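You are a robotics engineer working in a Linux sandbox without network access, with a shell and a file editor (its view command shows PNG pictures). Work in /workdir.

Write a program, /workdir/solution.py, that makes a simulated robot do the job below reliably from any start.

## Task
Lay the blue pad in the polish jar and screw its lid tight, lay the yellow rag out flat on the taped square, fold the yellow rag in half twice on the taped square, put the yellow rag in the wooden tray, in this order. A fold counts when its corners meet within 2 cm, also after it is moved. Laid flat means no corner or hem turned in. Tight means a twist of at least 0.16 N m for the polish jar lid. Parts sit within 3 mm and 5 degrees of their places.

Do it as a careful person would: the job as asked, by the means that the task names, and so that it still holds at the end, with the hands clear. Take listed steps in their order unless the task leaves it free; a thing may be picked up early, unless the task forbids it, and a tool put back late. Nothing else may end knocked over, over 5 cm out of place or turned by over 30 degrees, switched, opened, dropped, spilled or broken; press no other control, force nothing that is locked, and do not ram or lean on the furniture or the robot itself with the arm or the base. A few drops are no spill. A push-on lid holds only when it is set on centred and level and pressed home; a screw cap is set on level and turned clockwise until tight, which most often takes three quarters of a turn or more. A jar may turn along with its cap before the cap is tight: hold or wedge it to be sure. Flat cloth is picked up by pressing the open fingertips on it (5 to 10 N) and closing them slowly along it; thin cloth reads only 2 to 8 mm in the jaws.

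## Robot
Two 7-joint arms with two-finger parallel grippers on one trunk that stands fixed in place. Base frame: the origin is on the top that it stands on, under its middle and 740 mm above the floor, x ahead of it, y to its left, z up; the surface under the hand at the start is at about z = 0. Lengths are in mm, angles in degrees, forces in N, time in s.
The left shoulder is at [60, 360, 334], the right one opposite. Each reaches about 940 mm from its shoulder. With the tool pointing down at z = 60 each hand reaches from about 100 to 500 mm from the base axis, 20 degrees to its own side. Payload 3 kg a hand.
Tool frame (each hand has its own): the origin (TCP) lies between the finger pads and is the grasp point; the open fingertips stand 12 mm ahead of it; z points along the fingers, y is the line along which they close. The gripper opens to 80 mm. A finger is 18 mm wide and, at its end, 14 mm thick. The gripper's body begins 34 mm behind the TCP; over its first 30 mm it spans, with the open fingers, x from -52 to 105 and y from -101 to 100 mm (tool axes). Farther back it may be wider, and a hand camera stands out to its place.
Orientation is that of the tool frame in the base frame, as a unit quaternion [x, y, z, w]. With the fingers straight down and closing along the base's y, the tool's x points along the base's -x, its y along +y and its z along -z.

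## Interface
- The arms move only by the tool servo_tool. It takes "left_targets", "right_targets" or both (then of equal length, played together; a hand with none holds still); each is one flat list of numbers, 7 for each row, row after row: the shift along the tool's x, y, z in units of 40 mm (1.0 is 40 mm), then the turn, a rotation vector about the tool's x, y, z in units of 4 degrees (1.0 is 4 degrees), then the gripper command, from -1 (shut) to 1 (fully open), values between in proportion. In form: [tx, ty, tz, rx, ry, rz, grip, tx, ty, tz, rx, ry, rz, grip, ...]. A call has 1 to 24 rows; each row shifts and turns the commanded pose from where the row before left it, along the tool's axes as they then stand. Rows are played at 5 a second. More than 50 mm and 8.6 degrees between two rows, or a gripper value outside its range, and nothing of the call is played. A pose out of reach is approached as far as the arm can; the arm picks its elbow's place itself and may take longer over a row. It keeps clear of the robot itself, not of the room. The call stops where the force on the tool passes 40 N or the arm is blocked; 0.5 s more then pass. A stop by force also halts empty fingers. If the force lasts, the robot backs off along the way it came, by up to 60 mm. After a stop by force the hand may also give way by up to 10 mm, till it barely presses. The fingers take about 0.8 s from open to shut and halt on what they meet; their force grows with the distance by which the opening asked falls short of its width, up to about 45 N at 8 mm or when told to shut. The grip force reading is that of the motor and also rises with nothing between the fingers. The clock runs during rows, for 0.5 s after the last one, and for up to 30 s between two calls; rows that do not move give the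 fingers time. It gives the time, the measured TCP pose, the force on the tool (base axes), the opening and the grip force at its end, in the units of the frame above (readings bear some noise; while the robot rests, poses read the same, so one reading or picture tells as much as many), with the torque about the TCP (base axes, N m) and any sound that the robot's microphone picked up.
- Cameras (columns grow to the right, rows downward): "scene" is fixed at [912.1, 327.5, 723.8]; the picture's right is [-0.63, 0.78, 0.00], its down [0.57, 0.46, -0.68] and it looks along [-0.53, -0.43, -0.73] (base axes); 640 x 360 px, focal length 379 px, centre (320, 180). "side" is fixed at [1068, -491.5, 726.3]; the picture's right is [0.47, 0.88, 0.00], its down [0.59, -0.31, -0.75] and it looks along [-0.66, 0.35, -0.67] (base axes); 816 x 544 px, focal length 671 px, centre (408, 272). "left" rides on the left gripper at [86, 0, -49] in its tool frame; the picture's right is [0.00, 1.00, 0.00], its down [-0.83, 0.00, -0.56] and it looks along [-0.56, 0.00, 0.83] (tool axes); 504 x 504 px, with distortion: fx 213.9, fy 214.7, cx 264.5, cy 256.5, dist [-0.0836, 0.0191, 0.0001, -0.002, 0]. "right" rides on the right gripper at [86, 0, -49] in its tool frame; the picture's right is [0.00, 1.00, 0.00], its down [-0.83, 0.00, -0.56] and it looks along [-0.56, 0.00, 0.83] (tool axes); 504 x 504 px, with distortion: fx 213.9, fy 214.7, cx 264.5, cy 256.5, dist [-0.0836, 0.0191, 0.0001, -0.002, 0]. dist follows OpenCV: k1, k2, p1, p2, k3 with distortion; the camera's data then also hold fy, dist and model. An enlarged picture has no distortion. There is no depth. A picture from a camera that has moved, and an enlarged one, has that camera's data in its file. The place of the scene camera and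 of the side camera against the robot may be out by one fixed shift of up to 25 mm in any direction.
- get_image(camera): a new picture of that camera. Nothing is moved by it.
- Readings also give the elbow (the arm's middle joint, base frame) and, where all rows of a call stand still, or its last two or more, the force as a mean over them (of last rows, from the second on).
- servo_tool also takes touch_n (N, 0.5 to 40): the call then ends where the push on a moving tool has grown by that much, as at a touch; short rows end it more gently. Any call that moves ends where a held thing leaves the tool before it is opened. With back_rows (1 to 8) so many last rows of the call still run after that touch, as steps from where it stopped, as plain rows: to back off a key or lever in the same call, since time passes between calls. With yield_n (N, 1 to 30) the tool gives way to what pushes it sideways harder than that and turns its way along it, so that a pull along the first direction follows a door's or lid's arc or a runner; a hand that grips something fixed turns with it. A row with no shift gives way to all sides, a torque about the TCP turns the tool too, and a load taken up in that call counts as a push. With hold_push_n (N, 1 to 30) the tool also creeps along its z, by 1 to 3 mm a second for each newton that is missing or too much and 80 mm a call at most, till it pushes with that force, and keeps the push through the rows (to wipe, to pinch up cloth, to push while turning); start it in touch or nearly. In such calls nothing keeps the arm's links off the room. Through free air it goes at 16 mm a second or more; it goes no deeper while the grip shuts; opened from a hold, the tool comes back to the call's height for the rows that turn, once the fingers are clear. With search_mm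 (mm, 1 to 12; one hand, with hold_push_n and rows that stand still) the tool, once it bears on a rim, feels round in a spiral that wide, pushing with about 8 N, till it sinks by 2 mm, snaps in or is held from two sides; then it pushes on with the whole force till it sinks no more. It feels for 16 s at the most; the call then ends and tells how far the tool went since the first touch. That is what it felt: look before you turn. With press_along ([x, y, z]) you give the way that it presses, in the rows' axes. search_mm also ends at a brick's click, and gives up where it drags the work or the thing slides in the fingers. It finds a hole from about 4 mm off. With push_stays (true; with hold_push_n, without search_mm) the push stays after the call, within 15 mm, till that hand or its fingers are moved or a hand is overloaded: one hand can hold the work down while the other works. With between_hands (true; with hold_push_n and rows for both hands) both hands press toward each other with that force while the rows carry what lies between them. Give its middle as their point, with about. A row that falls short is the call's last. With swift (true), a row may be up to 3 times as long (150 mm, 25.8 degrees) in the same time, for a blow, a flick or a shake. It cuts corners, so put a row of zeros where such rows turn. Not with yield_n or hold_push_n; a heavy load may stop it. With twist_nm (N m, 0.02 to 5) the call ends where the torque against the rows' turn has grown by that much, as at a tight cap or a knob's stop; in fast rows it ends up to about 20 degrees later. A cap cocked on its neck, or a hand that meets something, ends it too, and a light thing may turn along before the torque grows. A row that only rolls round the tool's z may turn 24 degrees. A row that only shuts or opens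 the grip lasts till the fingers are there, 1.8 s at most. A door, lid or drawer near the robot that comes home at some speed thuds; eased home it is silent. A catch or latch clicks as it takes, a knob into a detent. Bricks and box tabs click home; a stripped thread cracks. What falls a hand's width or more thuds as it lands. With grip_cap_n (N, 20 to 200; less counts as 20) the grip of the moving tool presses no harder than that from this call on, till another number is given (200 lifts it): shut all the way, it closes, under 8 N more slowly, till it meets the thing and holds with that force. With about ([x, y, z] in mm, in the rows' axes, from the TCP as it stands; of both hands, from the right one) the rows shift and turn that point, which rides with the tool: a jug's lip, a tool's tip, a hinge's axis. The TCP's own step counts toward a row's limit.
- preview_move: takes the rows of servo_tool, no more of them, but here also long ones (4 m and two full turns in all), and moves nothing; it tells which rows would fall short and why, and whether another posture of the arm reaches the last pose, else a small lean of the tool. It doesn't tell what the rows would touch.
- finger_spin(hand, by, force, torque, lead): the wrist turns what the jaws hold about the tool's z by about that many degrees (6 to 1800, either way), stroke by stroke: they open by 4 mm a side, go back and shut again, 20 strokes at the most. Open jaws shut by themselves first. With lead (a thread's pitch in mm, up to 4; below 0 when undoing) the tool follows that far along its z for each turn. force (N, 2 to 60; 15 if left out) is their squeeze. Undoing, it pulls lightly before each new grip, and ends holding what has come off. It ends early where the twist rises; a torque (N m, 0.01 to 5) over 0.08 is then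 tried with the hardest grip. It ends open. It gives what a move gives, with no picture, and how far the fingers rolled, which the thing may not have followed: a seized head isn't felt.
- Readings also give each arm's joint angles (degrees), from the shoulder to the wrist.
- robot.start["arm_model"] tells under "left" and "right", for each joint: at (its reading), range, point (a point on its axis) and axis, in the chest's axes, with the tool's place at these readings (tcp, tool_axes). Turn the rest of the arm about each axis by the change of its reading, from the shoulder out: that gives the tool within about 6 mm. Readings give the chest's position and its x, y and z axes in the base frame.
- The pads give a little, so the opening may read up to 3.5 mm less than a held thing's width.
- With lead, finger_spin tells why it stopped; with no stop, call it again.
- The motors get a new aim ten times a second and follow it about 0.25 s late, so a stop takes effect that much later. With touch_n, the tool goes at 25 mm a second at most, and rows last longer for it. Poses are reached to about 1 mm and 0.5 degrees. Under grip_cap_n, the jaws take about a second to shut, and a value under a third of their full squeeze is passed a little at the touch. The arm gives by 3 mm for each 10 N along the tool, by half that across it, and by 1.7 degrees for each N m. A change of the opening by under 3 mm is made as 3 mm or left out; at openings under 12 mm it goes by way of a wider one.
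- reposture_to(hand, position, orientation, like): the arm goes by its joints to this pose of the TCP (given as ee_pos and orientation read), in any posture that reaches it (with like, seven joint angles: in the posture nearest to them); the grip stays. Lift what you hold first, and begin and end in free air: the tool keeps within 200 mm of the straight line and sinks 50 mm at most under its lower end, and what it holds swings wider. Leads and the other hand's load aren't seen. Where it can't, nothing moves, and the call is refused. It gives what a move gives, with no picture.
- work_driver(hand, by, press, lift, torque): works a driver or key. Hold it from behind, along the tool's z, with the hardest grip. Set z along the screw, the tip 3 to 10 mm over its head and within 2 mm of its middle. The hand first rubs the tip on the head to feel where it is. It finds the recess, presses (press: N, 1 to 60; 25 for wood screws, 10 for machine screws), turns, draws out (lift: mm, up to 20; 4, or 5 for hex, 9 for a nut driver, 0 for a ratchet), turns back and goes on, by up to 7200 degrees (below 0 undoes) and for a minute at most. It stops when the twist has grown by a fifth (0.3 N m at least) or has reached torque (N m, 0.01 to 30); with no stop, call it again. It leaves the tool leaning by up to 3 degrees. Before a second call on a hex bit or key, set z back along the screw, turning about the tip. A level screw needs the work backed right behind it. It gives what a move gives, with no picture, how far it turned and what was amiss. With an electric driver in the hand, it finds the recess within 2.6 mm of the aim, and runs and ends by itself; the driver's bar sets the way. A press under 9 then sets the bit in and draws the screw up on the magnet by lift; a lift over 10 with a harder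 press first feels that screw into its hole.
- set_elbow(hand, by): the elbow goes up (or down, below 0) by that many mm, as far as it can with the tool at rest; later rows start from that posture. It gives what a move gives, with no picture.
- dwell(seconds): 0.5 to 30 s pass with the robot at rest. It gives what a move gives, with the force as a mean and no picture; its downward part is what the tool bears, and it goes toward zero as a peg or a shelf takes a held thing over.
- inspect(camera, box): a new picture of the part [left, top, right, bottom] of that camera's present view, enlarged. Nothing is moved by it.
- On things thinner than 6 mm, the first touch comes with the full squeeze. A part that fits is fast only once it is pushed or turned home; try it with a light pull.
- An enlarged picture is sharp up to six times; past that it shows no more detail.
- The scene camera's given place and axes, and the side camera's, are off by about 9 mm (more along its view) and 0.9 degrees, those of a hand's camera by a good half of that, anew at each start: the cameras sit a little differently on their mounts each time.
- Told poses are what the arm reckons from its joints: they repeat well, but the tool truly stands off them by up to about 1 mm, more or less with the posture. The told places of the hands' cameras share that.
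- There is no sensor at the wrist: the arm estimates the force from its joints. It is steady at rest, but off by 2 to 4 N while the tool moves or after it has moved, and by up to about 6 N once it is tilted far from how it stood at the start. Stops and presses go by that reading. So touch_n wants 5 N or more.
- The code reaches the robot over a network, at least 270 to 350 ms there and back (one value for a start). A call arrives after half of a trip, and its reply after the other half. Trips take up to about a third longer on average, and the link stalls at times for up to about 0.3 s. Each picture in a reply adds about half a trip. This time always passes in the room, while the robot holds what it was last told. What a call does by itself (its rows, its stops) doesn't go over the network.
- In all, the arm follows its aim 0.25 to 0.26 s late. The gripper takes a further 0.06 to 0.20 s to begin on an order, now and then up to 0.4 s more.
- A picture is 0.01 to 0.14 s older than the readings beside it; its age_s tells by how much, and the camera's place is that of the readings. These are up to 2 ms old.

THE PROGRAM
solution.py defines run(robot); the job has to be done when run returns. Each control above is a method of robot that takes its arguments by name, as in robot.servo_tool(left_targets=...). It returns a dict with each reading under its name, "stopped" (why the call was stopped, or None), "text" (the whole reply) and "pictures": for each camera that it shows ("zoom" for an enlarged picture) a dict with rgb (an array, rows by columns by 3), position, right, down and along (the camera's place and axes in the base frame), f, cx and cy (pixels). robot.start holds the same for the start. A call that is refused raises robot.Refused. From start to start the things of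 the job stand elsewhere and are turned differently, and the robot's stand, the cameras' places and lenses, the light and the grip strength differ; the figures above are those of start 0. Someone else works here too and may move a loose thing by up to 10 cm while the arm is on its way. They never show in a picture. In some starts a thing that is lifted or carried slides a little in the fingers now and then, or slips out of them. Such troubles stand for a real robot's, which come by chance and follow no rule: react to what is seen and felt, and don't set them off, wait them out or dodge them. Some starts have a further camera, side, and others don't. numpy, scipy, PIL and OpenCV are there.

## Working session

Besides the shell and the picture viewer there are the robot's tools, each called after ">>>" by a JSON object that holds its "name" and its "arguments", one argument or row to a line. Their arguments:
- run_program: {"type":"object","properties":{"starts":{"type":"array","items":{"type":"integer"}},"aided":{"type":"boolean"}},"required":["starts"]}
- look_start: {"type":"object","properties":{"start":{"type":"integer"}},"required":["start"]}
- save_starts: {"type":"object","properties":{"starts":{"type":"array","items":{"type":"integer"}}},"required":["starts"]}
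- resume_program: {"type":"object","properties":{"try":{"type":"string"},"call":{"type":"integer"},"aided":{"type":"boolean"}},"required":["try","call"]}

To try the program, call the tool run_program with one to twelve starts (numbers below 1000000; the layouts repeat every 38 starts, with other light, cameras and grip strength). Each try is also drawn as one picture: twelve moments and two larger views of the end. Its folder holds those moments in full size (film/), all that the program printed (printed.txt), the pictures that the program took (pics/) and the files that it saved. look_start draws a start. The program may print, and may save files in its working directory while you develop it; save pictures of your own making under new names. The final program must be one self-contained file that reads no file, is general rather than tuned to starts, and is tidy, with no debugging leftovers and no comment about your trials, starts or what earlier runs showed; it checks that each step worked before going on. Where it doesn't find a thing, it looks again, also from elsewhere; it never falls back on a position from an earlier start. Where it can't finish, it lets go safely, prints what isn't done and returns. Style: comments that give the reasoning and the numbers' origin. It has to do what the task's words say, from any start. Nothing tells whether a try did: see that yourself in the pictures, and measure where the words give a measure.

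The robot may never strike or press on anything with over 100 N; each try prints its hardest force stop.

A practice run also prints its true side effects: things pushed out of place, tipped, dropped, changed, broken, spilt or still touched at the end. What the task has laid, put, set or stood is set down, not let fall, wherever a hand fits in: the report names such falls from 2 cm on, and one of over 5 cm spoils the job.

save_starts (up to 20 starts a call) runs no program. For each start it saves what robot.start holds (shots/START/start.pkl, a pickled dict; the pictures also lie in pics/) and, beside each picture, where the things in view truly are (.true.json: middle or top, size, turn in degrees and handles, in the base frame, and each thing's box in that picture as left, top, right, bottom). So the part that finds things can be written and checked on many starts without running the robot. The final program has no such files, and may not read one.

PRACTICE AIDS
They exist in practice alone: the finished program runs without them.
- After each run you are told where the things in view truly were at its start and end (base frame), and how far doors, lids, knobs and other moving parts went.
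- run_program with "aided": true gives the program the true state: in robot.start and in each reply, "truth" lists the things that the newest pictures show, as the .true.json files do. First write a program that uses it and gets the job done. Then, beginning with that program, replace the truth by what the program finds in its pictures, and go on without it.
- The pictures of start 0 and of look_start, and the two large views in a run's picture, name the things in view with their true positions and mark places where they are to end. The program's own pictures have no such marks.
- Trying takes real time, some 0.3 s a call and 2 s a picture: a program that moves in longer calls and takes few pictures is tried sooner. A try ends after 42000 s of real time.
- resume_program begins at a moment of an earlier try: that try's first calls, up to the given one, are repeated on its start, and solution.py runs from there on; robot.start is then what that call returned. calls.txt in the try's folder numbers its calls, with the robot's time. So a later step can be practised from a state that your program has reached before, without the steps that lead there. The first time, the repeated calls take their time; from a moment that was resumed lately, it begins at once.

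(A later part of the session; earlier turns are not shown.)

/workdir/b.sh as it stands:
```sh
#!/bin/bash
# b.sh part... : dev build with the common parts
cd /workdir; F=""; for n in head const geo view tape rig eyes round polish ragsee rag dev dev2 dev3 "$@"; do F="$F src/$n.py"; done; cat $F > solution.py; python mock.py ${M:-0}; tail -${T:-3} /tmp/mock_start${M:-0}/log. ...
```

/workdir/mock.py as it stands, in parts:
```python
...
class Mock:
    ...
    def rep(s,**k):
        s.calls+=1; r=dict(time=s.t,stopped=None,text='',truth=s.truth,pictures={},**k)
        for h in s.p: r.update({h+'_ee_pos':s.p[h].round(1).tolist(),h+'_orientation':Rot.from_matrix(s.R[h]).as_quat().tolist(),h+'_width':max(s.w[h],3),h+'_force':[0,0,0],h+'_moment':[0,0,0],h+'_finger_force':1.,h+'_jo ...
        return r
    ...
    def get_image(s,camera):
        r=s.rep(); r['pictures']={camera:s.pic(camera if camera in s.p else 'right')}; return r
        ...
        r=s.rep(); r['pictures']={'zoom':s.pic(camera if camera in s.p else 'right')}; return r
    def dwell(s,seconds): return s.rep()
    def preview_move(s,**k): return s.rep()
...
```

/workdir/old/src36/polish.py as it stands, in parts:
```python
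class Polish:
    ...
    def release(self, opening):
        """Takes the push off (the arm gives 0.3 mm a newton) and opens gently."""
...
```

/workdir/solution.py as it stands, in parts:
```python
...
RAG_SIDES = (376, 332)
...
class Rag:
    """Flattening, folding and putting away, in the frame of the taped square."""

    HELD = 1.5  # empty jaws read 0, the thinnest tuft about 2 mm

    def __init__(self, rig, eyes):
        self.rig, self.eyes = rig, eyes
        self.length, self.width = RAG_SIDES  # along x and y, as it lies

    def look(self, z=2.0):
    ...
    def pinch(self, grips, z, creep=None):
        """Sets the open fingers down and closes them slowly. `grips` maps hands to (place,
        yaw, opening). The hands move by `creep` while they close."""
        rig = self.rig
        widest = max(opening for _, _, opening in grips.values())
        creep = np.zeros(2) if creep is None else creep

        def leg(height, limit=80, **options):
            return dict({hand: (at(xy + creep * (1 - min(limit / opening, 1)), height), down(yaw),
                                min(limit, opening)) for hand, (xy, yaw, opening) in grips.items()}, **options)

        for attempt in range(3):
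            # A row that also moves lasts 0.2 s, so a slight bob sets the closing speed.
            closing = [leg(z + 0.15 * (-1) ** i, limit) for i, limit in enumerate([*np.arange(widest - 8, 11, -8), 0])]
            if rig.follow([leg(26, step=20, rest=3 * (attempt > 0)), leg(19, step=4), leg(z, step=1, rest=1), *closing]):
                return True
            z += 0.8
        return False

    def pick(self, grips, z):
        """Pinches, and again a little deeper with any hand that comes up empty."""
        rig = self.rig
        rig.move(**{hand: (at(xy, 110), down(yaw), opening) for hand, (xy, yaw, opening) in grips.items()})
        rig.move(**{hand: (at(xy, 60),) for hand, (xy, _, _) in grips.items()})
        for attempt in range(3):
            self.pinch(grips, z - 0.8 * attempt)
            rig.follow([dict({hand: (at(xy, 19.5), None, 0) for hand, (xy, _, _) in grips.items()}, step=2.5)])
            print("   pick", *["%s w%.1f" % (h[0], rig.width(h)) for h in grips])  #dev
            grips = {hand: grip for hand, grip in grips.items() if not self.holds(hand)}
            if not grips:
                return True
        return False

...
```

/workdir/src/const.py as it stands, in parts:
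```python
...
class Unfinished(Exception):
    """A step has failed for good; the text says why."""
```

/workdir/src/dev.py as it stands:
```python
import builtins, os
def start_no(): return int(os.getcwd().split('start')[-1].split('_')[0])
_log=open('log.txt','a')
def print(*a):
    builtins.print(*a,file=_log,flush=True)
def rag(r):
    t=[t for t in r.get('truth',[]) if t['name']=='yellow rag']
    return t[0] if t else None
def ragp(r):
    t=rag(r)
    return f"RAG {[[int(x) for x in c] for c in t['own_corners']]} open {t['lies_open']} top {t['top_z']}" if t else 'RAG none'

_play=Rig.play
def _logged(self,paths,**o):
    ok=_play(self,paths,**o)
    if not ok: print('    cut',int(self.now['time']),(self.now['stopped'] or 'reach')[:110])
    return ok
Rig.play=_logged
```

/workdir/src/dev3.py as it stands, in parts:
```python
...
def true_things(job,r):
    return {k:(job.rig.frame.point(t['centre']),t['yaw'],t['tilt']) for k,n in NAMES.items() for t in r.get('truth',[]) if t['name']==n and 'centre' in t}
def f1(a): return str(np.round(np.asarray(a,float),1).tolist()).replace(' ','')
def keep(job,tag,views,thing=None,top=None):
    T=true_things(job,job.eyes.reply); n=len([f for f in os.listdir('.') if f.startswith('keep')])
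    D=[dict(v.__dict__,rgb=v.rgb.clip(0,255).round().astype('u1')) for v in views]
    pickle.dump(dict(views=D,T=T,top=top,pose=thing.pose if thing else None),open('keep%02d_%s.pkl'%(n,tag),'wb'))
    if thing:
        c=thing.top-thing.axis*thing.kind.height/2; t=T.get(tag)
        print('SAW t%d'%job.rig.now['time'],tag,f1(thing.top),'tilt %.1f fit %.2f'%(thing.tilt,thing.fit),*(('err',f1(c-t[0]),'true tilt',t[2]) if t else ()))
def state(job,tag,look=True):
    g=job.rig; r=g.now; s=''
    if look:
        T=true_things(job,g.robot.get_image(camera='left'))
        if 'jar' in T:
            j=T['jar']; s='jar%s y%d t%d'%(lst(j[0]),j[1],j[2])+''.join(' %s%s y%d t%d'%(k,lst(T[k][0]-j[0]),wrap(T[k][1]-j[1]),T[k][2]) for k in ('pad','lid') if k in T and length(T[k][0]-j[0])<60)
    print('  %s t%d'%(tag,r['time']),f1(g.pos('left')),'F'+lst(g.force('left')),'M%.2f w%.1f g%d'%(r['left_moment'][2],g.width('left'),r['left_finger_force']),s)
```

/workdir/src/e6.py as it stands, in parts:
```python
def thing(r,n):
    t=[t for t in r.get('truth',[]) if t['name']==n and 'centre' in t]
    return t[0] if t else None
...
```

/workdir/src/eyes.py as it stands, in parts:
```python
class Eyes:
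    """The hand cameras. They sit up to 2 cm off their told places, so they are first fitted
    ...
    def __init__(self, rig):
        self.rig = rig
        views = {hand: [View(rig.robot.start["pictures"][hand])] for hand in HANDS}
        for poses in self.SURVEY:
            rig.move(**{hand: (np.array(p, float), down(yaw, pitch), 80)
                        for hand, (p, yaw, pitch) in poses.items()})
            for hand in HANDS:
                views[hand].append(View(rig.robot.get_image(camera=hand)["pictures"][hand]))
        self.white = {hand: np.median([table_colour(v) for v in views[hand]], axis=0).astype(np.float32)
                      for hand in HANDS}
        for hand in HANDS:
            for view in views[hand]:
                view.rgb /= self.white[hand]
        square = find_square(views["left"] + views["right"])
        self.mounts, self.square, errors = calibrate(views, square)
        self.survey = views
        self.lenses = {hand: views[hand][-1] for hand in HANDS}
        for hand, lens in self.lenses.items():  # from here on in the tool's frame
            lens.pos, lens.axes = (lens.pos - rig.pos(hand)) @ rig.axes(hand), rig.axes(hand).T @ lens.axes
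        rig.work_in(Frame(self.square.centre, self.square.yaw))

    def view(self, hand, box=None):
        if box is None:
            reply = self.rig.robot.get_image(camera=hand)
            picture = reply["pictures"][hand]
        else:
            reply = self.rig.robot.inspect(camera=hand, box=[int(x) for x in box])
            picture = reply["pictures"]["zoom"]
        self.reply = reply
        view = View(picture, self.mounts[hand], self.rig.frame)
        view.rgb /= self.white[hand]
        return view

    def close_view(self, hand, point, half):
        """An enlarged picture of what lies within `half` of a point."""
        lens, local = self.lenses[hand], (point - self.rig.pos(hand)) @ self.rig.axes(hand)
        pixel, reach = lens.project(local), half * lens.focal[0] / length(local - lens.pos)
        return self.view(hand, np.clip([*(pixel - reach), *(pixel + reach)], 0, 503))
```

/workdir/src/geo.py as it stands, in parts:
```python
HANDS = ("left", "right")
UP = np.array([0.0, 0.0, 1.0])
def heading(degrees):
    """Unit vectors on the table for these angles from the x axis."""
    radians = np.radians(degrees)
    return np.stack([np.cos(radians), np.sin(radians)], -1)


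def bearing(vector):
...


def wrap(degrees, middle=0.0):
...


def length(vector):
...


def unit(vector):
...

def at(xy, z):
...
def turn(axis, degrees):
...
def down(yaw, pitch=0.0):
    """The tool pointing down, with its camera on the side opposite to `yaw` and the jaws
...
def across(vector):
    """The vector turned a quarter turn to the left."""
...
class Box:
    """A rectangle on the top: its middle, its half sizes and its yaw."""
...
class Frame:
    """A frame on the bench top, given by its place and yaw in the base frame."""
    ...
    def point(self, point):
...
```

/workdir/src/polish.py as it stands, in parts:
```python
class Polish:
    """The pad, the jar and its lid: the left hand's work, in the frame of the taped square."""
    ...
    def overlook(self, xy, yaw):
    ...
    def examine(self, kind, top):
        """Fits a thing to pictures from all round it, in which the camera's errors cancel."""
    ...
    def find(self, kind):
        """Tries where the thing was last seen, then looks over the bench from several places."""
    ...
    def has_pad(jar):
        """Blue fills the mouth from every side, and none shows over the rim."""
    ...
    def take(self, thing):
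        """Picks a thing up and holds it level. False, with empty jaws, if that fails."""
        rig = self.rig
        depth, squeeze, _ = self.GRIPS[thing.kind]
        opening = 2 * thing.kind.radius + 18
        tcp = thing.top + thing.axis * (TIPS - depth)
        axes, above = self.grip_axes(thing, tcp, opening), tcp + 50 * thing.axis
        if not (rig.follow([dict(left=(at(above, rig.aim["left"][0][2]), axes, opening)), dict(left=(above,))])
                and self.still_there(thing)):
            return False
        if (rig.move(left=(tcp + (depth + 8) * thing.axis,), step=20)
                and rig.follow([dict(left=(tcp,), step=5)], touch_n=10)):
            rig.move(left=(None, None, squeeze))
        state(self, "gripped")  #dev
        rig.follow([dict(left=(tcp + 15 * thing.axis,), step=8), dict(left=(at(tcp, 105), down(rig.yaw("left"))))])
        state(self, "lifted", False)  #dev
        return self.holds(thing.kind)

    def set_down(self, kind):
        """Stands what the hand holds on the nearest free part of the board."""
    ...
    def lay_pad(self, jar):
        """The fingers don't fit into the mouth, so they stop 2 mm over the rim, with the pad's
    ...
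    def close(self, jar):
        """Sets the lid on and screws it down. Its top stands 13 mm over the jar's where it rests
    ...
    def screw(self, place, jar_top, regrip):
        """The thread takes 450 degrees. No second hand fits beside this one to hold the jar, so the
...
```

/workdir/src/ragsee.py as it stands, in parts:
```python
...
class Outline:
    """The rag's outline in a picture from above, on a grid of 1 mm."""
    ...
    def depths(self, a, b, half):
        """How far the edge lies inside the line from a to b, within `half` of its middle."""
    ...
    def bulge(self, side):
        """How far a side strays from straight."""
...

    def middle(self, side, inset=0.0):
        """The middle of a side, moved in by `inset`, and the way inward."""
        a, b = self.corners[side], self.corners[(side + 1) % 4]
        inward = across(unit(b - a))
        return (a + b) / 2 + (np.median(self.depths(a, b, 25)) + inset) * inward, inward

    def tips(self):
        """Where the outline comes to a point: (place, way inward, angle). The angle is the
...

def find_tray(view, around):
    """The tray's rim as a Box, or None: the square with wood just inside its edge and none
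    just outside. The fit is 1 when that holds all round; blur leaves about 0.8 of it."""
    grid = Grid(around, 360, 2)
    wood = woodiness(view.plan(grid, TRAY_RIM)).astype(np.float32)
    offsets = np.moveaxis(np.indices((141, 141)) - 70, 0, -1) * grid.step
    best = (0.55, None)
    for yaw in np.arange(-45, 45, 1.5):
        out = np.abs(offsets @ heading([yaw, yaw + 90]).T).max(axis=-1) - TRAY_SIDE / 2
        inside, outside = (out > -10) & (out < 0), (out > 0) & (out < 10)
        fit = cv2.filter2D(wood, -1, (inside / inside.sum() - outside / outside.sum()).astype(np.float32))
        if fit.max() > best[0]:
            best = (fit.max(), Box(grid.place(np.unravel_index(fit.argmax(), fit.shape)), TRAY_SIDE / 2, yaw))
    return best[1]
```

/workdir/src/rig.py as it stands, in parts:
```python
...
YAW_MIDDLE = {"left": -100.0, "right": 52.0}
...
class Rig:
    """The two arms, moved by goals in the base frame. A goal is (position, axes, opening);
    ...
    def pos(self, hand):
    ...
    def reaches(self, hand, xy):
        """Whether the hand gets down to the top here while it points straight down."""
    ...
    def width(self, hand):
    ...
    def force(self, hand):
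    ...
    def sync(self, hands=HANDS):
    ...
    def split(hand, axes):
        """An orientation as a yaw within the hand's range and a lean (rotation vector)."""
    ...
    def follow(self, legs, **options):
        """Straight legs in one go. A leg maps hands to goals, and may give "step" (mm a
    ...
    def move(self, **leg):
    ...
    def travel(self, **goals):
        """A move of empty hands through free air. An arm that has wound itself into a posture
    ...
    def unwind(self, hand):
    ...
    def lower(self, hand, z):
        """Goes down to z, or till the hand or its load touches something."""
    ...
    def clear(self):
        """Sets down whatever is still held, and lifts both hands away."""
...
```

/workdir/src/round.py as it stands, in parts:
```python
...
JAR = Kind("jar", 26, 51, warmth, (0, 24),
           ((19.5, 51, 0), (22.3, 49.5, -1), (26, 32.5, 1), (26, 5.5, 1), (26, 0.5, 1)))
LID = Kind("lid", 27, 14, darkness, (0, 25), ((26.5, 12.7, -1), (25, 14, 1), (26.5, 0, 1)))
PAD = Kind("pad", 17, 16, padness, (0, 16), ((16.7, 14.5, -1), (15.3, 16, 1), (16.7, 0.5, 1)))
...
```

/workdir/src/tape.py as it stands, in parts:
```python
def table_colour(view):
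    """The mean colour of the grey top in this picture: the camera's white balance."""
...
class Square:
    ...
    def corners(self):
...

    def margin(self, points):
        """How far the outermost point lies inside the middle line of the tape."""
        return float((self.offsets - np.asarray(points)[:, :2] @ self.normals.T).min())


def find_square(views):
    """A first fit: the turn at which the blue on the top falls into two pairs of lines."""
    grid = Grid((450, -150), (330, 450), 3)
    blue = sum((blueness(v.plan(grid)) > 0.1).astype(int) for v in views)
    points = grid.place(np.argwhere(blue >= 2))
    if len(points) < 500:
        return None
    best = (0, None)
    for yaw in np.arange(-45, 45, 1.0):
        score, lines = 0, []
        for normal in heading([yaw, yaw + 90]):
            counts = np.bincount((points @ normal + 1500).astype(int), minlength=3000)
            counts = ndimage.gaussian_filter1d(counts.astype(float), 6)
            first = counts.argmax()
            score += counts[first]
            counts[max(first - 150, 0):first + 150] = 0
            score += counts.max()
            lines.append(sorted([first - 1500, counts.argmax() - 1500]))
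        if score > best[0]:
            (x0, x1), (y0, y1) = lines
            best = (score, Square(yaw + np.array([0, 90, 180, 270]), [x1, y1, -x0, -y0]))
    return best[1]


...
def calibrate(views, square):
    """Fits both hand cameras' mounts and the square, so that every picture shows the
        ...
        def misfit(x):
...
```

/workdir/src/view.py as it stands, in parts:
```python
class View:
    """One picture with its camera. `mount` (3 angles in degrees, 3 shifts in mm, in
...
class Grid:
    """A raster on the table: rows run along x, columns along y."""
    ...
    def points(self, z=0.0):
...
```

```bash
cd /workdir && python - <<'E'
def sub(f,a,b,n=1):
    s=open(f).read(); assert s.count(a)>=1,(f,a); open(f,'w').write(s.replace(a,b,n))
sub('src/polish.py','''        state(self, "gripped")  #dev
        rig.follow([dict(left=(tcp + 15 * thing.axis,), step=8), dict(left=(at(tcp, 105), down(rig.yaw("left"))))])
        state(self, "lifted", False)  #dev
        return self.holds(thing.kind)''','''        state(self, "gripped", False)  #dev
        gripped = self.holds(thing.kind)
        if not gripped:
            rig.move(left=(None, None, opening))
        rig.follow([dict(left=(tcp + 15 * thing.axis,), step=8), dict(left=(at(tcp, 105), down(rig.yaw("left"))))])
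        return gripped and self.holds(thing.kind)''')
sub('src/eyes.py','''        for poses in self.SURVEY:
            rig.move(**{hand: (np.array(p, float), down(yaw, pitch), 80)
                        for hand, (p, yaw, pitch) in poses.items()})
            for hand in HANDS:
                views[hand].append(View(rig.robot.get_image(camera=hand)["pictures"][hand]))
        self.white = {hand: np.median([table_colour(v) for v in views[hand]], axis=0).astype(np.float32)
                      for hand in HANDS}
        for hand in HANDS:
            for view in views[hand]:
                view.rgb /= self.white[hand]
        square = find_square(views["left"] + views["right"])
        self.mounts, self.square, errors = calibrate(views, square)
        self.survey = views
''','''        self.white = {hand: np.ones(3, np.float32) for hand in HANDS}
        for shift in ((0, 0, 0), (-30, -80, 60), (30, 80, 60)):
            for poses in self.SURVEY:
                rig.travel(**{hand: (np.add(p, shift, dtype=float), down(yaw, pitch), 80)
                              for hand, (p, yaw, pitch) in poses.items()})
                for hand in HANDS:
                    views[hand].append(View(rig.robot.get_image(camera=hand)["pictures"][hand]))
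                    views[hand][-1].rgb /= self.white[hand]
            for hand in HANDS:
                tint = np.median([table_colour(view) for view in views[hand]], axis=0).astype(np.float32)
                self.white[hand] *= tint
                for view in views[hand]:
                    view.rgb /= tint
            square = find_square(views["left"] + views["right"])
            if square:
                self.mounts, square, errors = calibrate(views, square)
                # A good fit has some 700 marks on the tape, half of them within 0.2 mm.
                if len(errors) > 250 and np.median(np.abs(errors)) < 0.6:
                    break
        else:
            raise Unfinished("the taped square can't be found")
''')
sub('src/eyes.py','Frame(self.square.centre, self.square.yaw)','Frame(square.centre, square.yaw)')
sub('src/eyes.py','        self.reply = reply\n','        self.reply = reply  #dev\n')
s=open('src/tape.py').read(); a=s.index('\n    def margin'); b=s.index('\n\ndef find_square'); open('src/tape.py','w').write(s[:a]+s[b:])
sub('src/ragsee.py','''    def middle(self, side''','''    def misfit(self, size):
        """By how many mm it differs from a rectangle of this size (along x and y). Blur takes
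        about 4 mm off each side."""
        return max(np.abs(self.sides + 4 - np.tile(size, 2)).max(), *map(self.bulge, range(4)))

    def middle(self, side''')
E
cat > src/rag.py <<'E'
class Rag:
    """Flattening, folding and putting away, in the frame of the taped square."""

    HELD = 1.5  # empty jaws read 0, the thinnest tuft about 2 mm
    SIDE = {"left": 1, "right": -1}
    PARKED = {"left": (np.array([-60.0, 430, 300]), down(-60), 80),
              "right": (np.array([0.0, -300, 300]), down(60), 80)}

    def __init__(self, rig, eyes, jar):
        self.rig, self.eyes, self.jar = rig, eyes, jar
        self.size = np.array(RAG_SIDES)  # along x and y, when it was last seen flat
        self.folds = None  # how many it has had since then; None once it is in disorder
        self.tray = None

    def do(self):
        """Looks at the rag and does what it needs next; after a bad fold it begins anew."""
        self.rig.unwind("left")
        self.locate_tray()
        area = 0  # before the last spreading
        for self.tries in range(VAR.get("tries", 20)):
            outline = self.look()
            size = np.array(min(RAG_SIDES, RAG_SIDES[::-1], key=outline.misfit))
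            if outline.misfit(size) < min(11 + 1.5 * self.tries, 18) and np.abs(outline.corners).max() < 210 and not forced(self):
                self.size, self.folds = size, 0
                self.fold_first(outline)
            elif self.folds in (0, 1) and outline.misfit(self.size / [1, 2]) < 14:
                self.folds = 1
                self.fold_second(outline)
            elif self.folds in (1, 2) and outline.misfit(self.size / 2) < 14:
                self.folds = 2
                if self.put_away(outline):
                    return
            else:
                self.folds, grips = None, self.best_grips(outline)
                # Where spreading gained nothing, the jaws have held two layers together.
                if grips and not outline.area < min(area + 5e3, 100e3):
                    area = outline.area
                    self.spread(grips)
                else:
                    area = 0
                    self.shake_out(outline)
        raise Unfinished("the rag would not lie as it should")

    def look(self):
        """The outline from above the square, or else from above the tray. The fingers stay out of it."""
        for y in (0, -300):
            self.rig.travel(right=(np.array([0.0, y + 100, 340]), down(90, 30), 80), left=self.PARKED["left"])
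            view = self.eyes.view("right")
            outline = Outline(view, Grid((0, y), 330), 2 + 2 * ((self.folds or 0) + (self.folds is not None)))
            seen(self, outline, view)  #dev
            if outline.area > 10e3 and outline.points[:, 1].min() > y - 320:
                return outline
        raise Unfinished("the rag can't be found")

    def locate_tray(self):
        for place in ((30, -300), (-40, -380), (60, -150)):
            self.rig.travel(right=(at(place, 340), down(90, 30), 80))
            view = self.eyes.view("right")
            self.tray = find_tray(view, (30, -350))
            if self.tray:
                return view
        raise Unfinished("the tray can't be found")

    def holds(self, *hands):
        return all(self.rig.width(hand) > self.HELD for hand in hands)

    def pinch(self, grips, z, creep=(0, 0)):
        """Sets the open fingers down and closes them slowly. `grips` maps hands to (place,
        yaw, opening). The hands move by `creep` while they close."""
        rig = self.rig
        widest = max(opening for _, _, opening in grips.values())

        def leg(height, limit=80, **options):
            return dict({hand: (at(xy + np.multiply(creep, 1 - min(limit / opening, 1)), height), down(yaw),
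                                min(limit, opening)) for hand, (xy, yaw, opening) in grips.items()}, **options)

        for attempt in range(3):
            # A row that also moves lasts 0.2 s, so a slight bob sets the closing speed.
            closing = [leg(z + 0.15 * (-1) ** i, limit) for i, limit in enumerate([*np.arange(widest - 8, 11, -8), 0])]
            if rig.follow([leg(z + 13, step=20, rest=3 * (attempt > 0)), leg(z + 6.5, step=4), leg(z, step=1, rest=1), *closing]):
                return
            z += 0.8

    def pick(self, grips, z):
        """Pinches, and again a little deeper with any hand that comes up empty."""
        rig = self.rig
        if not rig.travel(**{hand: (at(xy, 110), down(yaw), opening) for hand, (xy, yaw, opening) in grips.items()}):
            return False
        rig.move(**{hand: (at(xy, 60),) for hand, (xy, _, _) in grips.items()})
        for attempt in range(3):
            self.pinch(grips, z - 0.8 * attempt)
            rig.follow([dict({hand: (at(xy, z + 7.5), None, 0) for hand, (xy, _, _) in grips.items()}, step=2.5)])
            print("   pick", *["%s w%.1f" % (h[0], rig.width(h)) for h in grips])  #dev
            grips = {hand: grip for hand, grip in grips.items() if not self.holds(hand)}
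            if not grips:
                return True
        return False

    def let_go(self, *hands):
        """Opens the jaws no higher than 7 cm over the top, and lifts the hands away."""
        rig = self.rig
        low = {hand: at(rig.aim[hand][0], min(rig.aim[hand][0][2], 76)) for hand in hands}
        rig.follow([dict({hand: (low[hand],) for hand in hands}, step=25),
                    dict({hand: (None, None, 60) for hand in hands}, rest=2),
                    {hand: (low[hand] + 90 * UP,) for hand in hands}])

    def can_pinch(self, hand, xy):
        """Within reach, on the bench (it ends 230 mm ahead), and clear of the jar and the tray's rim."""
        return (self.rig.reaches(hand, xy) and xy[0] < 210 and length(xy - self.jar[:2]) > 140
                and abs(self.tray.inset(xy)) > 50)

    def best_grips(self, outline):
        """Grips for both hands on the two tips that most likely are neighbouring corners."""
        best = (np.inf, None)
        print("  tips", *[lst([*t[0], bearing(t[1]), t[2]]) for t in outline.tips()])  #dev
        for left, right in itertools.permutations(outline.tips(), 2):
            grips = {hand: (tip + VAR["tip"] * inward, wrap(bearing(inward), YAW_MIDDLE[hand]), VAR["w0"])
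                     for hand, (tip, inward, _) in zip(HANDS, (left, right))}
            apart, span = grips["left"][0] - grips["right"][0], length(left[0] - right[0])
            # The hands work side by side or one behind the other, and never across the diagonal.
            if (length(apart) < 190 or apart[1] < (-50 if abs(apart[0]) > 250 else 140) or span > max(RAG_SIDES) + 15
                    or not all(self.can_pinch(hand, xy) and self.tray.inset(xy) < 0 and abs(yaw - YAW_MIDDLE[hand]) < 160
                               for hand, (xy, yaw, _) in grips.items())):
                continue
            cost = max(left[2], 90) + max(right[2], 90) - 0.3 * min(span, min(RAG_SIDES))
            if (outline.centre - left[0]) @ across(right[0] - left[0]) < 0:
                cost += 40  # the rag would be turned over, which twists the held corners
            if np.abs(outline.depths(left[0], right[0], 0.4 * span)).max() < 20:
                cost -= max(80 - 3 * min(abs(span + 4 - side) for side in RAG_SIDES), 0)
            if cost < best[0]:
                best = (cost, grips)
        return best[1]

    def spread(self, grips):
        """Lifts the rag by two corners, draws it taut, hangs it over the bench's far edge so that
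        its hem can't turn under, and draws it in from there."""
        rig = self.rig
        print("  grips", *[lst([*g[0], g[1]]) for g in grips.values()])  #dev
        if not self.pick(grips, 12.8):
            return self.let_go(*HANDS)
        middle, apart = (grips["left"][0] + grips["right"][0]) / 2, grips["left"][0] - grips["right"][0]
        half = length(apart) / 2 - 5
        yaws = {"left": VAR["yl"] if self.tries == 0 else -45, "right": 45}

        def leg(x, z, lean=0, pitch=0, **options):
            return dict({hand: (np.array([x, side * half, z]), turn((0, 1, 0), -lean) @ down(yaws[hand], pitch * (abs(yaws[hand]) < 50)))
                         for hand, side in self.SIDE.items()}, **options)

        midway = {hand: (at((middle + [120, 0]) / 2 + side * half * heading((wrap(bearing(apart), 90) + 90) / 2), 220),
                         down((grips[hand][1] + yaws[hand]) / 2)) for hand, side in self.SIDE.items()}
        lifted = rig.follow([dict({hand: (rig.aim[hand][0] + 50 * UP,) for hand in HANDS}, step=25),
                             dict(midway, step=35), leg(120, 370, step=35, rest=1)])
        if lifted and self.holds(*HANDS):
            step, half = max((190 - half) / 23, 2), 190
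            rig.follow([leg(120, 370, step=step)], touch_n=8)
        print("  taut", round(length(rig.pos("left") - rig.pos("right"))), rig.force("left"), rig.force("right"), rig.width("left"), rig.width("right"))  #dev
        if not (lifted and self.holds(*HANDS)):
            return self.trail("right" if self.holds("right") else "left")
        half = length(rig.pos("left") - rig.pos("right")) / 2 - 2
        # Taut, the grips on a short side are 300 mm apart and those on a long one 345.
        hanging = RAG_SIDES[int(2 * half > 325)]
        zr = VAR["zr"]
        end, low = 12 - hanging / 2 + 0.6 * (zr - 15), hanging - 76
        rig.follow([leg(120, 370), leg(270, 370, 25, step=30, rest=2), leg(270, low, 25, step=25, rest=1),
                    leg(160, low - 10, step=25), leg(end + 22, zr + 20, 0, 28, step=30), leg(end, zr, 0, 28, step=10)])
        self.let_go(*HANDS)

    def shake_out(self, outline):
        """Lifts the rag by any one tip, or by its middle, so that it falls open."""
        for xy, inward in [(tip + 17 * inward, inward) for tip, inward, _ in outline.tips()] + [(outline.centre, (1, 0))]:
            for hand in HANDS[::-1]:
                if self.can_pinch(hand, xy):
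                    print("  shake", hand, lst(xy))  #dev
                    yaw = wrap(2 * bearing(inward), 2 * YAW_MIDDLE[hand]) / 2
                    if hand == "left":
                        self.rig.travel(right=self.PARKED["right"])
                    if self.pick({hand: (xy, yaw, 60)}, 13.5 + TRAY_FLOOR * (self.tray.inset(xy) > 0)):
                        return self.trail(hand)
                    self.let_go(hand)
                    break

    def trail(self, hand):
        """Lays the rag, which hangs from one hand, across the square."""
        rig, side = self.rig, self.SIDE[hand]
        other = HANDS[hand == "left"]
        rig.move(**{other: (None, None, 80)})
        rig.travel(**{other: self.PARKED[other]})
        rig.follow([{hand: (at(rig.aim[hand][0], 400),), "step": 30},
                    {hand: (np.array([170.0, -60 * side, 400]), down(-45 * side)), "step": 30, "rest": 2},
                    {hand: (np.array([-120.0, 90 * side, 45]),), "step": 30}])
        self.let_go(hand)

    def fold_first(self, outline):
        rig = self.rig
        grips = {hand: (xy + [0, VAR["sh"]], bearing(inward), VAR["w1"])
                 for hand, (xy, inward) in zip(HANDS, (outline.middle(1, 14), outline.middle(3, 14)))}
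        if not self.pick(grips, 11.6):
            return self.let_go(*HANDS)
        half = length(grips["left"][0] - grips["right"][0]) / 2 + VAR["st"]
        hang = self.size[1] / 2 + 2

        def leg(y, z, roll=0, **options):
            lean = turn((1, 0, 0), -roll)
            return dict(left=(np.array([-half, y, z]), lean @ down(0)), right=(np.array([half, y, z]), lean @ down(180)), **options)

        end, roll = hang - 118, VAR["roll"]
        rig.follow([dict({hand: (at(xy, hang + 32),) for hand, (xy, _, _) in grips.items()}, step=25),
                    leg(0, hang + 32, step=25), leg(-92, hang + 20, step=30, rest=3)])
        z = 22 + roll * 0.35
        rig.follow([leg(-180, hang + 12, step=48), leg(-145, hang - 21, step=49), leg(-100, hang - 40, step=49),
                    leg(end - 25, z + 8, roll, step=25), leg(end, z, roll, step=12)])
        rig.follow([dict({hand: (None, None, 36 - roll / 5) for hand in HANDS}, rest=1), leg(end + roll, 70, roll, step=18), leg(end + roll, 130)])

    def fold_second(self, outline):
        rig = self.rig
        crease, _ = outline.middle(0, 9)
        hem, way = outline.middle(2, 21)
        crease, hem = crease + [VAR["bc"], 0], hem + [VAR["bh"], 0]
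        yaw = bearing(way)
        if not (rig.travel(right=(at(hem - way * 60, 130), down(yaw), 44), left=(at(crease + way * 60, 130), down(yaw + 180), 56))
                and rig.move(right=(at(hem, 85),), left=(at(crease, 110),))
                and self.pick({"left": (crease, yaw + 180, 56)}, 12.2)):
            return self.let_go(*HANDS)

        def pull(by, z, opening=None, **options):
            return dict(left=(at(crease + way * by, 44),), right=(at(hem + way * (by + 2), z), None, opening), **options)

        d = 34
        rig.follow([pull(0, 85, step=8), pull(8, 85, step=8, rest=3), pull(8, 25, step=15), pull(d, 25, step=6, rest=3)])
        if not self.holds("left"):
            return self.let_go(*HANDS)
        rig.follow([pull(d + 2, 25, 32), pull(d + 4, 25, 20), pull(d + 6, 25, 0), dict(rest=3)])
        print("  G", gather(self, "w%.1f %.1f" % (rig.width("left"), rig.width("right")), way))  #dev
        if not self.holds(*HANDS):
            return self.let_go(*HANDS)
        crease, hem = crease + way * (d + 6), hem + way * (d + 6)
        half, hang = length(crease - hem) / 2, self.size[0] / 2 - 21

        def leg(x, z, roll=0, **options):
            lean, deeper = turn((0, 1, 0), roll), np.array([12, 0, 0] if roll else [0, 0, 12])
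            return dict(left=(np.array([x, 30 + half, z]), lean @ down(-90)),
                        right=(np.array([x, 30 - half, z]) - deeper, lean @ down(90)), **options)

        rig.follow([dict(left=(at(crease, 55),), right=(at(hem, 43),), step=10, rest=1),
                    dict(left=(at(crease, hang + 35),), right=(at(hem, hang + 23),), step=25),
                    leg(-47, hang + 50, step=25, rest=3)])
        rig.follow([leg(-135, hang + 28, step=48), leg(-100, hang - 5, step=49), leg(-55, hang - 26, step=49),
                    leg(hang - 103, 40.5, 30, step=25), leg(hang - 75, 32.5, 30, step=12)])
        rig.follow([dict({hand: (None, None, 30) for hand in HANDS}, rest=1), leg(hang - 40, 62.5, 30, step=15),
                    leg(hang - 40, 130, 30)])

    def put_away(self, outline):
        rig = self.rig
        closeup(self, outline, "quarter")  #dev
        self.locate_tray()
        tray, yaw = self.tray.middle, self.tray.yaw
        way = heading(yaw - 90)
        edge, inward = outline.middle(3)
        inset = 30
        opening = inset + 16
        spot = edge + inward * (inset - opening / 2)
        rig.travel(right=(at(spot, 90), down(bearing(inward) - 90), opening))
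        self.pinch({"right": (spot, bearing(inward) - 90, opening)}, 14.3, inward * (opening / 2 - 2))
        start = rig.aim["right"][0][:2]
        rig.move(right=(at(start, 30),), step=6)
        print("   tow w%.1f" % rig.width("right"))  #dev
        if not self.holds("right"):
            self.let_go("right")
            return False
        curve = np.array([start, start + heading(-60) * 100, tray - way * 280, tray - way * 150])
        tail, legs, high = start + inward * 130, [], VAR["zt"]
        for s in np.linspace(0, 1, 17)[1:]:
            xy = np.array([(1 - s) ** 3, 3 * s * (1 - s) ** 2, 3 * s * s * (1 - s), s ** 3]) @ curve
            tail = xy - unit(xy - tail) * 130
            legs.append(dict(right=(at(xy, 30 + (80 - 30) * max(0, 2 * s - 1)), down(bearing(xy - tail) + 90))))

        def leg(d, z, opening=None, **options):
            return dict(right=(at(tray + way * d, z), down(yaw), opening), **options)

        end, short = 110 - 0.7 * inset, 188 - self.size[0] / 2
        rig.follow(legs)
        rig.follow([leg(-72, high, step=18), leg(8 - short, VAR["zm"], step=VAR["v"]), leg(end - 12, 44, step=VAR["v"]),
                    leg(end, 32, step=8)])
        rig.follow([leg(end - 3, 32, 22, rest=1), leg(end + 6, 72, step=12)])
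        outline = Outline(self.locate_tray(), Grid(self.tray.middle, 260, 1), 12)
        seen(self, outline, None, way)  #dev
        closeup(self, outline, "tray")  #dev
        return self.tray.inset(outline.points).min() > 0 and outline.misfit(self.size[::-1] / 2) < 16


E
cat > src/dev2.py <<'E'
import pickle
np.set_printoptions(precision=0, suppress=True, linewidth=200)
VAR={}
def lst(a): return str(np.round(a).astype(int).tolist()).replace(' ','')
def TC(job,fresh=True,cam='right'):
    r=job.rig.robot.get_image(camera=cam) if fresh else job.eyes.reply
    t=rag(r)
    if not t and fresh: t=rag(job.rig.robot.get_image(camera='scene'))
    return (np.array([job.rig.frame.point(c) for c in t['own_corners']]),t) if t else (None,None)
def order(job,C):
    # corners in the order far right, far left, near left, near right of the last flat state
    if C is None: return C
    d=[length(C[i]-C[i-1]) for i in range(4)]
    if min(d)>280: job.order=[int((C[:,:2]@v).argmax()) for v in ((1,-1),(1,1),(-1,1),(-1,-1))]
    return C[getattr(job,'order',[0,1,2,3])]
def offs(C,u):
    v=across(u); D=(C[:,:2]-C[1,:2])@np.array([u,v]).T
    return 'u'+lst(D[:,0])+' v'+lst(D[:,1])+' max %d'%max(length(a-b) for a in C for b in C)
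def describe(C,t,u=np.array([1.,0])):
    d=lambda i,j:length(C[i]-C[j]); big=max(d(i,j) for i in range(4) for j in range(4))
    if big<110: return 'Q '+offs(C,u)+' z'+lst(C[:,2])+' top %d'%t['top_z']
    if max(d(0,1),d(2,3))<80: return 'H far'+lst((C[0]-C[1])[:2])+' near'+lst((C[3]-C[2])[:2])+' top %d'%t['top_z']
    if t['lies_open']>.85: return 'F '+lst([d(1,2),d(2,3),d(3,0),d(0,1)])+' z'+lst(C[:,2])+' mid'+lst(C.mean(0)[:2])+' top %d %.2f'%(t['top_z'],t['lies_open'])
    return 'C '+lst(C[:,:2])+' top %d %.2f'%(t['top_z'],t['lies_open'])
def save(tag,view,**k):
    n=len([f for f in os.listdir('.') if f.startswith('look')])
    pickle.dump(dict(view=dict(view.__dict__,rgb=view.rgb.clip(0,255).round().astype('u1')),**k),open('look%02d_%s.pkl'%(n,tag),'wb'))
def seen(job,o,view,u=np.array([1.,0])):
    C,t=TC(job,False); C=order(job,C)
    if view: save('look',view,C=C,t=t)
    print('SEEN t%d'%job.rig.now['time'],lst(o.sides),'b'+lst([o.bulge(i) for i in range(4)]),'A%.1f'%(o.area/1e3),'|',describe(C,t,u) if t else '')
def gather(job,tag,v):
    K,t=TC(job); u=-across(v)
    if not t: return tag
    K=K[getattr(job,'order',[0,1,2,3])]
    return '%s f%d n%d sk%d'%(tag,(K[1]-K[0])[:2]@u,(K[3]-K[2])[:2]@u,(K[2]+K[3]-K[0]-K[1])[:2]@v/2)
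def closeup(job,o,tag):
    job.rig.travel(right=(at(o.centre+[0,55],230),down(90,30),80))
    v=job.eyes.close_view('right',at(o.centre,8),125); C,t=TC(job,False); save(tag,v,C=order(job,C),t=t,centre=o.centre)
def forced(job):
    f=VAR.get('again',0)>0
    if f: VAR['again']-=1
    return f
def run(robot):
    try: main(robot)
    except Exception:
        import traceback; print(traceback.format_exc())
E
python - <<'E'
def sub(f,a,b,n=1):
    s=open(f).read(); assert s.count(a)>=1,(f,a); open(f,'w').write(s.replace(a,b,n))
sub('/workdir/src/dev.py',"""    if not ok: print('    cut',int(self.now['time']),(self.now['stopped'] or 'reach')[:110])""","""    why=self.now['stopped'] or 'reach '+' '.join(l for l in self.now['text'].split('\\n') if 'out of reach' in l)
    if not ok and 'as much as was asked' not in why: print('    cut',int(self.now['time']),why[:150],*[lst(self.now[h+'_joint angles']) for h in paths])""")
sub('/workdir/src/dev3.py',"""'tilt %.1f fit %.2f'%(thing.tilt,thing.fit),*(('err',f1(c-t[0]),'true tilt',t[2]) if t else ()))""","""'t%.0f fit %.2f'%(thing.tilt,thing.fit),*(('err',f1(c-t[0]),'t%d'%t[2]) if t else ()))""")
sub('/workdir/mock.py',"    def dwell(","    def reposture_to(s,hand,position,orientation,like=None):\n        s.p[hand]=np.array(position,float); s.R[hand]=Rot.from_quat(orientation).as_matrix(); return s.rep()\n    def dwell(")
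E
cat > src/m28.py <<'E'
STARTS=[38,39,40,41,42,45,46,47,49,51,64,70]
def rel(p):
    T=true_things(p,p.rig.robot.get_image(camera='left'))
    if 'lid' not in T or 'jar' not in T: T=true_things(p,p.rig.robot.get_image(camera='scene'))
    return 'rel%.1f jar%d z%.1f'%(wrap(T['lid'][1]-T['jar'][1]),T['jar'][1],T['lid'][0][2]-T['jar'][0][2]) if 'lid' in T and 'jar' in T else 'unseen'
def screw_test(self,place,jar_top,regrip):
    g=self.rig; Polish.screw=_screw
    def again(yaw=55):
        g.release('left',66); p=g.pos('left'); g.roll('left',g.yaw('left')-yaw)
        g.follow([dict(left=(at(p,max(p[2],jar_top+4.5)),down(yaw)),rest=1),dict(left=(None,None,0))])
    g.roll('left',305,13,hold_push_n=20); again(); g.roll('left',260,13,hold_push_n=5); g.sync(['left']); print(' T push5',rel(self)); again()
    for push in (10,20,30):
        g.roll('left',70,10,hold_push_n=push); g.sync(['left']); print(' T push',push,rel(self),'M%.2f'%g.now['left_moment'][2])
    again(0); p=g.pos('left'); top=p+115*UP
    g.move(left=(top,),step=20); c=top-UP*(p[2]-(jar_top-35))
    print(' T lifted',rel(self))
    ok=[g.move(right=(c+[0,-200,90],down(90,-60),72)),g.move(right=(c+[0,-70,0],down(90,-90))),g.follow([dict(right=(c,),step=6)],touch_n=8)]
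    print(' T reach',ok,g.pos('right')-c)
    if all(ok):
        g.move(right=(None,None,0)); print(' T held w%.1f'%g.width('right'),rel(self))
        for i,d in enumerate((3,3,3,3,3,3,4,4,5,5,-8,-5,-5,-5,-10)):
            g.roll('left',d,3); r=g.robot.dwell(seconds=.5)
            print(' T %d'%d,rel(self),'Ml%.2f Mr%.2f'%(r['left_moment'][2],r['right_moment'][2]))
        g.release('right',72)
    g.move(right=(c+[0,-90,0],),step=15); g.move(right=(c+[0,-250,150],down(90,-30)))
    g.move(left=(at(p,p[2]+8),),step=20); g.lower('left',p[2]-6); g.release('left',66); g.travel(right=Rag.PARKED['right'])
    return self.screw(g.pos('left'),jar_top,True)
_screw=Polish.screw
def main(robot):
    k=STARTS.index(start_no()) if start_no() in STARTS else 0
    VAR.update(tip=(17,12)[k%2],w0=(70,58)[k%2],yl=(-45,-45,-110)[k%3],zr=(60,72)[k//6],again=int(k%4==3),sh=(-3,-5)[k//2%2],w1=54,st=(0,2)[k//6],roll=(0,30)[k%2],
       bc=(0,-3,-3)[k//4],bh=(0,-3,1)[k//4],tries=7,**[dict(zt=80,zm=62,v=18),dict(zt=95,zm=90,v=18),dict(zt=80,zm=70,v=40)][k%3])
    print('VAR',*['%s=%s'%x for x in VAR.items()])
    if k in (0,2,5): Polish.screw=screw_test; VAR['tries']=5
    g=Rig(robot); e=Eyes(g); p=Polish(g,e)
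    g.travel(right=Rag.PARKED['right'])
    if 'mock' in os.getcwd(): return mock_run(g,e,p)
    p.do(); print('JAR DONE t%d'%g.now['time'])
    Rag(g,e,p.places[JAR][0]).do(); print('RAG DONE t%d'%g.now['time'])
    g.clear()
def mock_run(g,e,p):
    class T: pass
    def ex(kind,top):
        t=T(); t.kind,t.top,t.axis,t.tilt,t.fit,t.pose,t.views=kind,np.array(top),UP,0,0,np.r_[top,0,0],[e.view('left')]; return t
    Polish.examine(p,JAR,at((0,300),63)); p.overlook(*p.LOOKOUTS[0]); p.examine=ex; p.holds=lambda k:True; p.still_there=lambda t:True
    p.places={JAR:[at((0,300),63)],PAD:[at((80,300),28)],LID:[at((160,300),26)]}
    j=p.find(JAR); p.has_pad(j); p.take(j); p.set_down(JAR); p.lay_pad(j); p.close(j)
    r=Rag(g,e,j.top); r.tries=0; r.tray=Box((30,-350),120,5); globals()['find_tray']=lambda *a:Box((30,-350),120,5)
    o=r.look(); r.spread(r.best_grips(o)); r.shake_out(o); r.fold_first(o); r.fold_second(o); r.put_away(o); VAR['tries']=2
    try: r.do()
    except Unfinished as x: print(x)
    g.clear(); print('END')
E
./b.sh m28
```

```text
mock ok 269 calls 462 s
   pick l w3.0 r w3.0
the rag would not lie as it should
END
```

```bash
cd /workdir && ls && ls src && wc -l src/*.py solution.py && cat b.sh && ls runs | tail -15
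```

```text
b.sh
build.sh
cams.py
devlib.py
lg.sh
mk_looks.py
mock.py
mont.py
old
pics
pm.py
runs
shots
solution.py
src
start0
strip.py
summ.py
t_cal.py
t_jar.py
t_rag.py
vis.py
zm.sh
const.py
core0.py
dev.py
dev2.py
dev3.py
e1.py
e10.py
e12.py
e13.py
e14.py
e15.py
e16.py
e17.py
e18.py
e19.py
e2.py
e3.py
e4.py
e5.py
e6.py
e7.py
e7a.py
e8.py
e9.py
eyes.py
geo.py
head.py
m10.py
m11.py
m12.py
m13.py
m14.py
m15.py
m16.py
m17.py
m18.py
m19.py
m20.py
m21.py
m22.py
m23.py
m24.py
m25.py
m26.py
m27.py
m28.py
polish.py
rag.py
ragsee.py
rig.py
round.py
tape.py
view.py
    11 src/const.py
    76 src/core0.py
    19 src/dev.py
    47 src/dev2.py
    19 src/dev3.py
    22 src/e1.py
    54 src/e10.py
    43 src/e12.py
    28 src/e13.py
    57 src/e14.py
    37 src/e15.py
    44 src/e16.py
    59 src/e17.py
    34 src/e18.py
    22 src/e19.py
    18 src/e2.py
    32 src/e3.py
    16 src/e4.py
    52 src/e5.py
    49 src/e6.py
    90 src/e7.py
    14 src/e7a.py
    16 src/e8.py
    89 src/e9.py
    57 src/eyes.py
    74 src/geo.py
    10 src/head.py
    44 src/m10.py
    82 src/m11.py
    46 src/m12.py
    34 src/m13.py
    26 src/m14.py
    21 src/m15.py
    22 src/m16.py
    25 src/m17.py
     8 src/m18.py
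    10 src/m19.py
     8 src/m20.py
    10 src/m21.py
    12 src/m22.py
     8 src/m23.py
     9 src/m24.py
    10 src/m25.py
    17 src/m26.py
    31 src/m27.py
    52 src/m28.py
   220 src/polish.py
   290 src/rag.py
    88 src/ragsee.py
   162 src/rig.py
   122 src/round.py
   112 src/tape.py
    67 src/view.py
  1350 solution.py
  3975 total
#!/bin/bash
# b.sh part... : dev build with the common parts
cd /workdir; F=""; for n in head const geo view tape rig eyes round polish ragsee rag dev dev2 dev3 "$@"; do F="$F src/$n.py"; done; cat $F > solution.py; python mock.py ${M:-0}; tail -${T:-3} /tmp/mock_start${M:-0}/log.txt | cut -c1-170
035_start7
035_start8
035_start9
036_start0
036_start1
036_start13
036_start16
036_start2
036_start26
036_start32
036_start4
036_start6
036_start7
036_start8
036_start9
```

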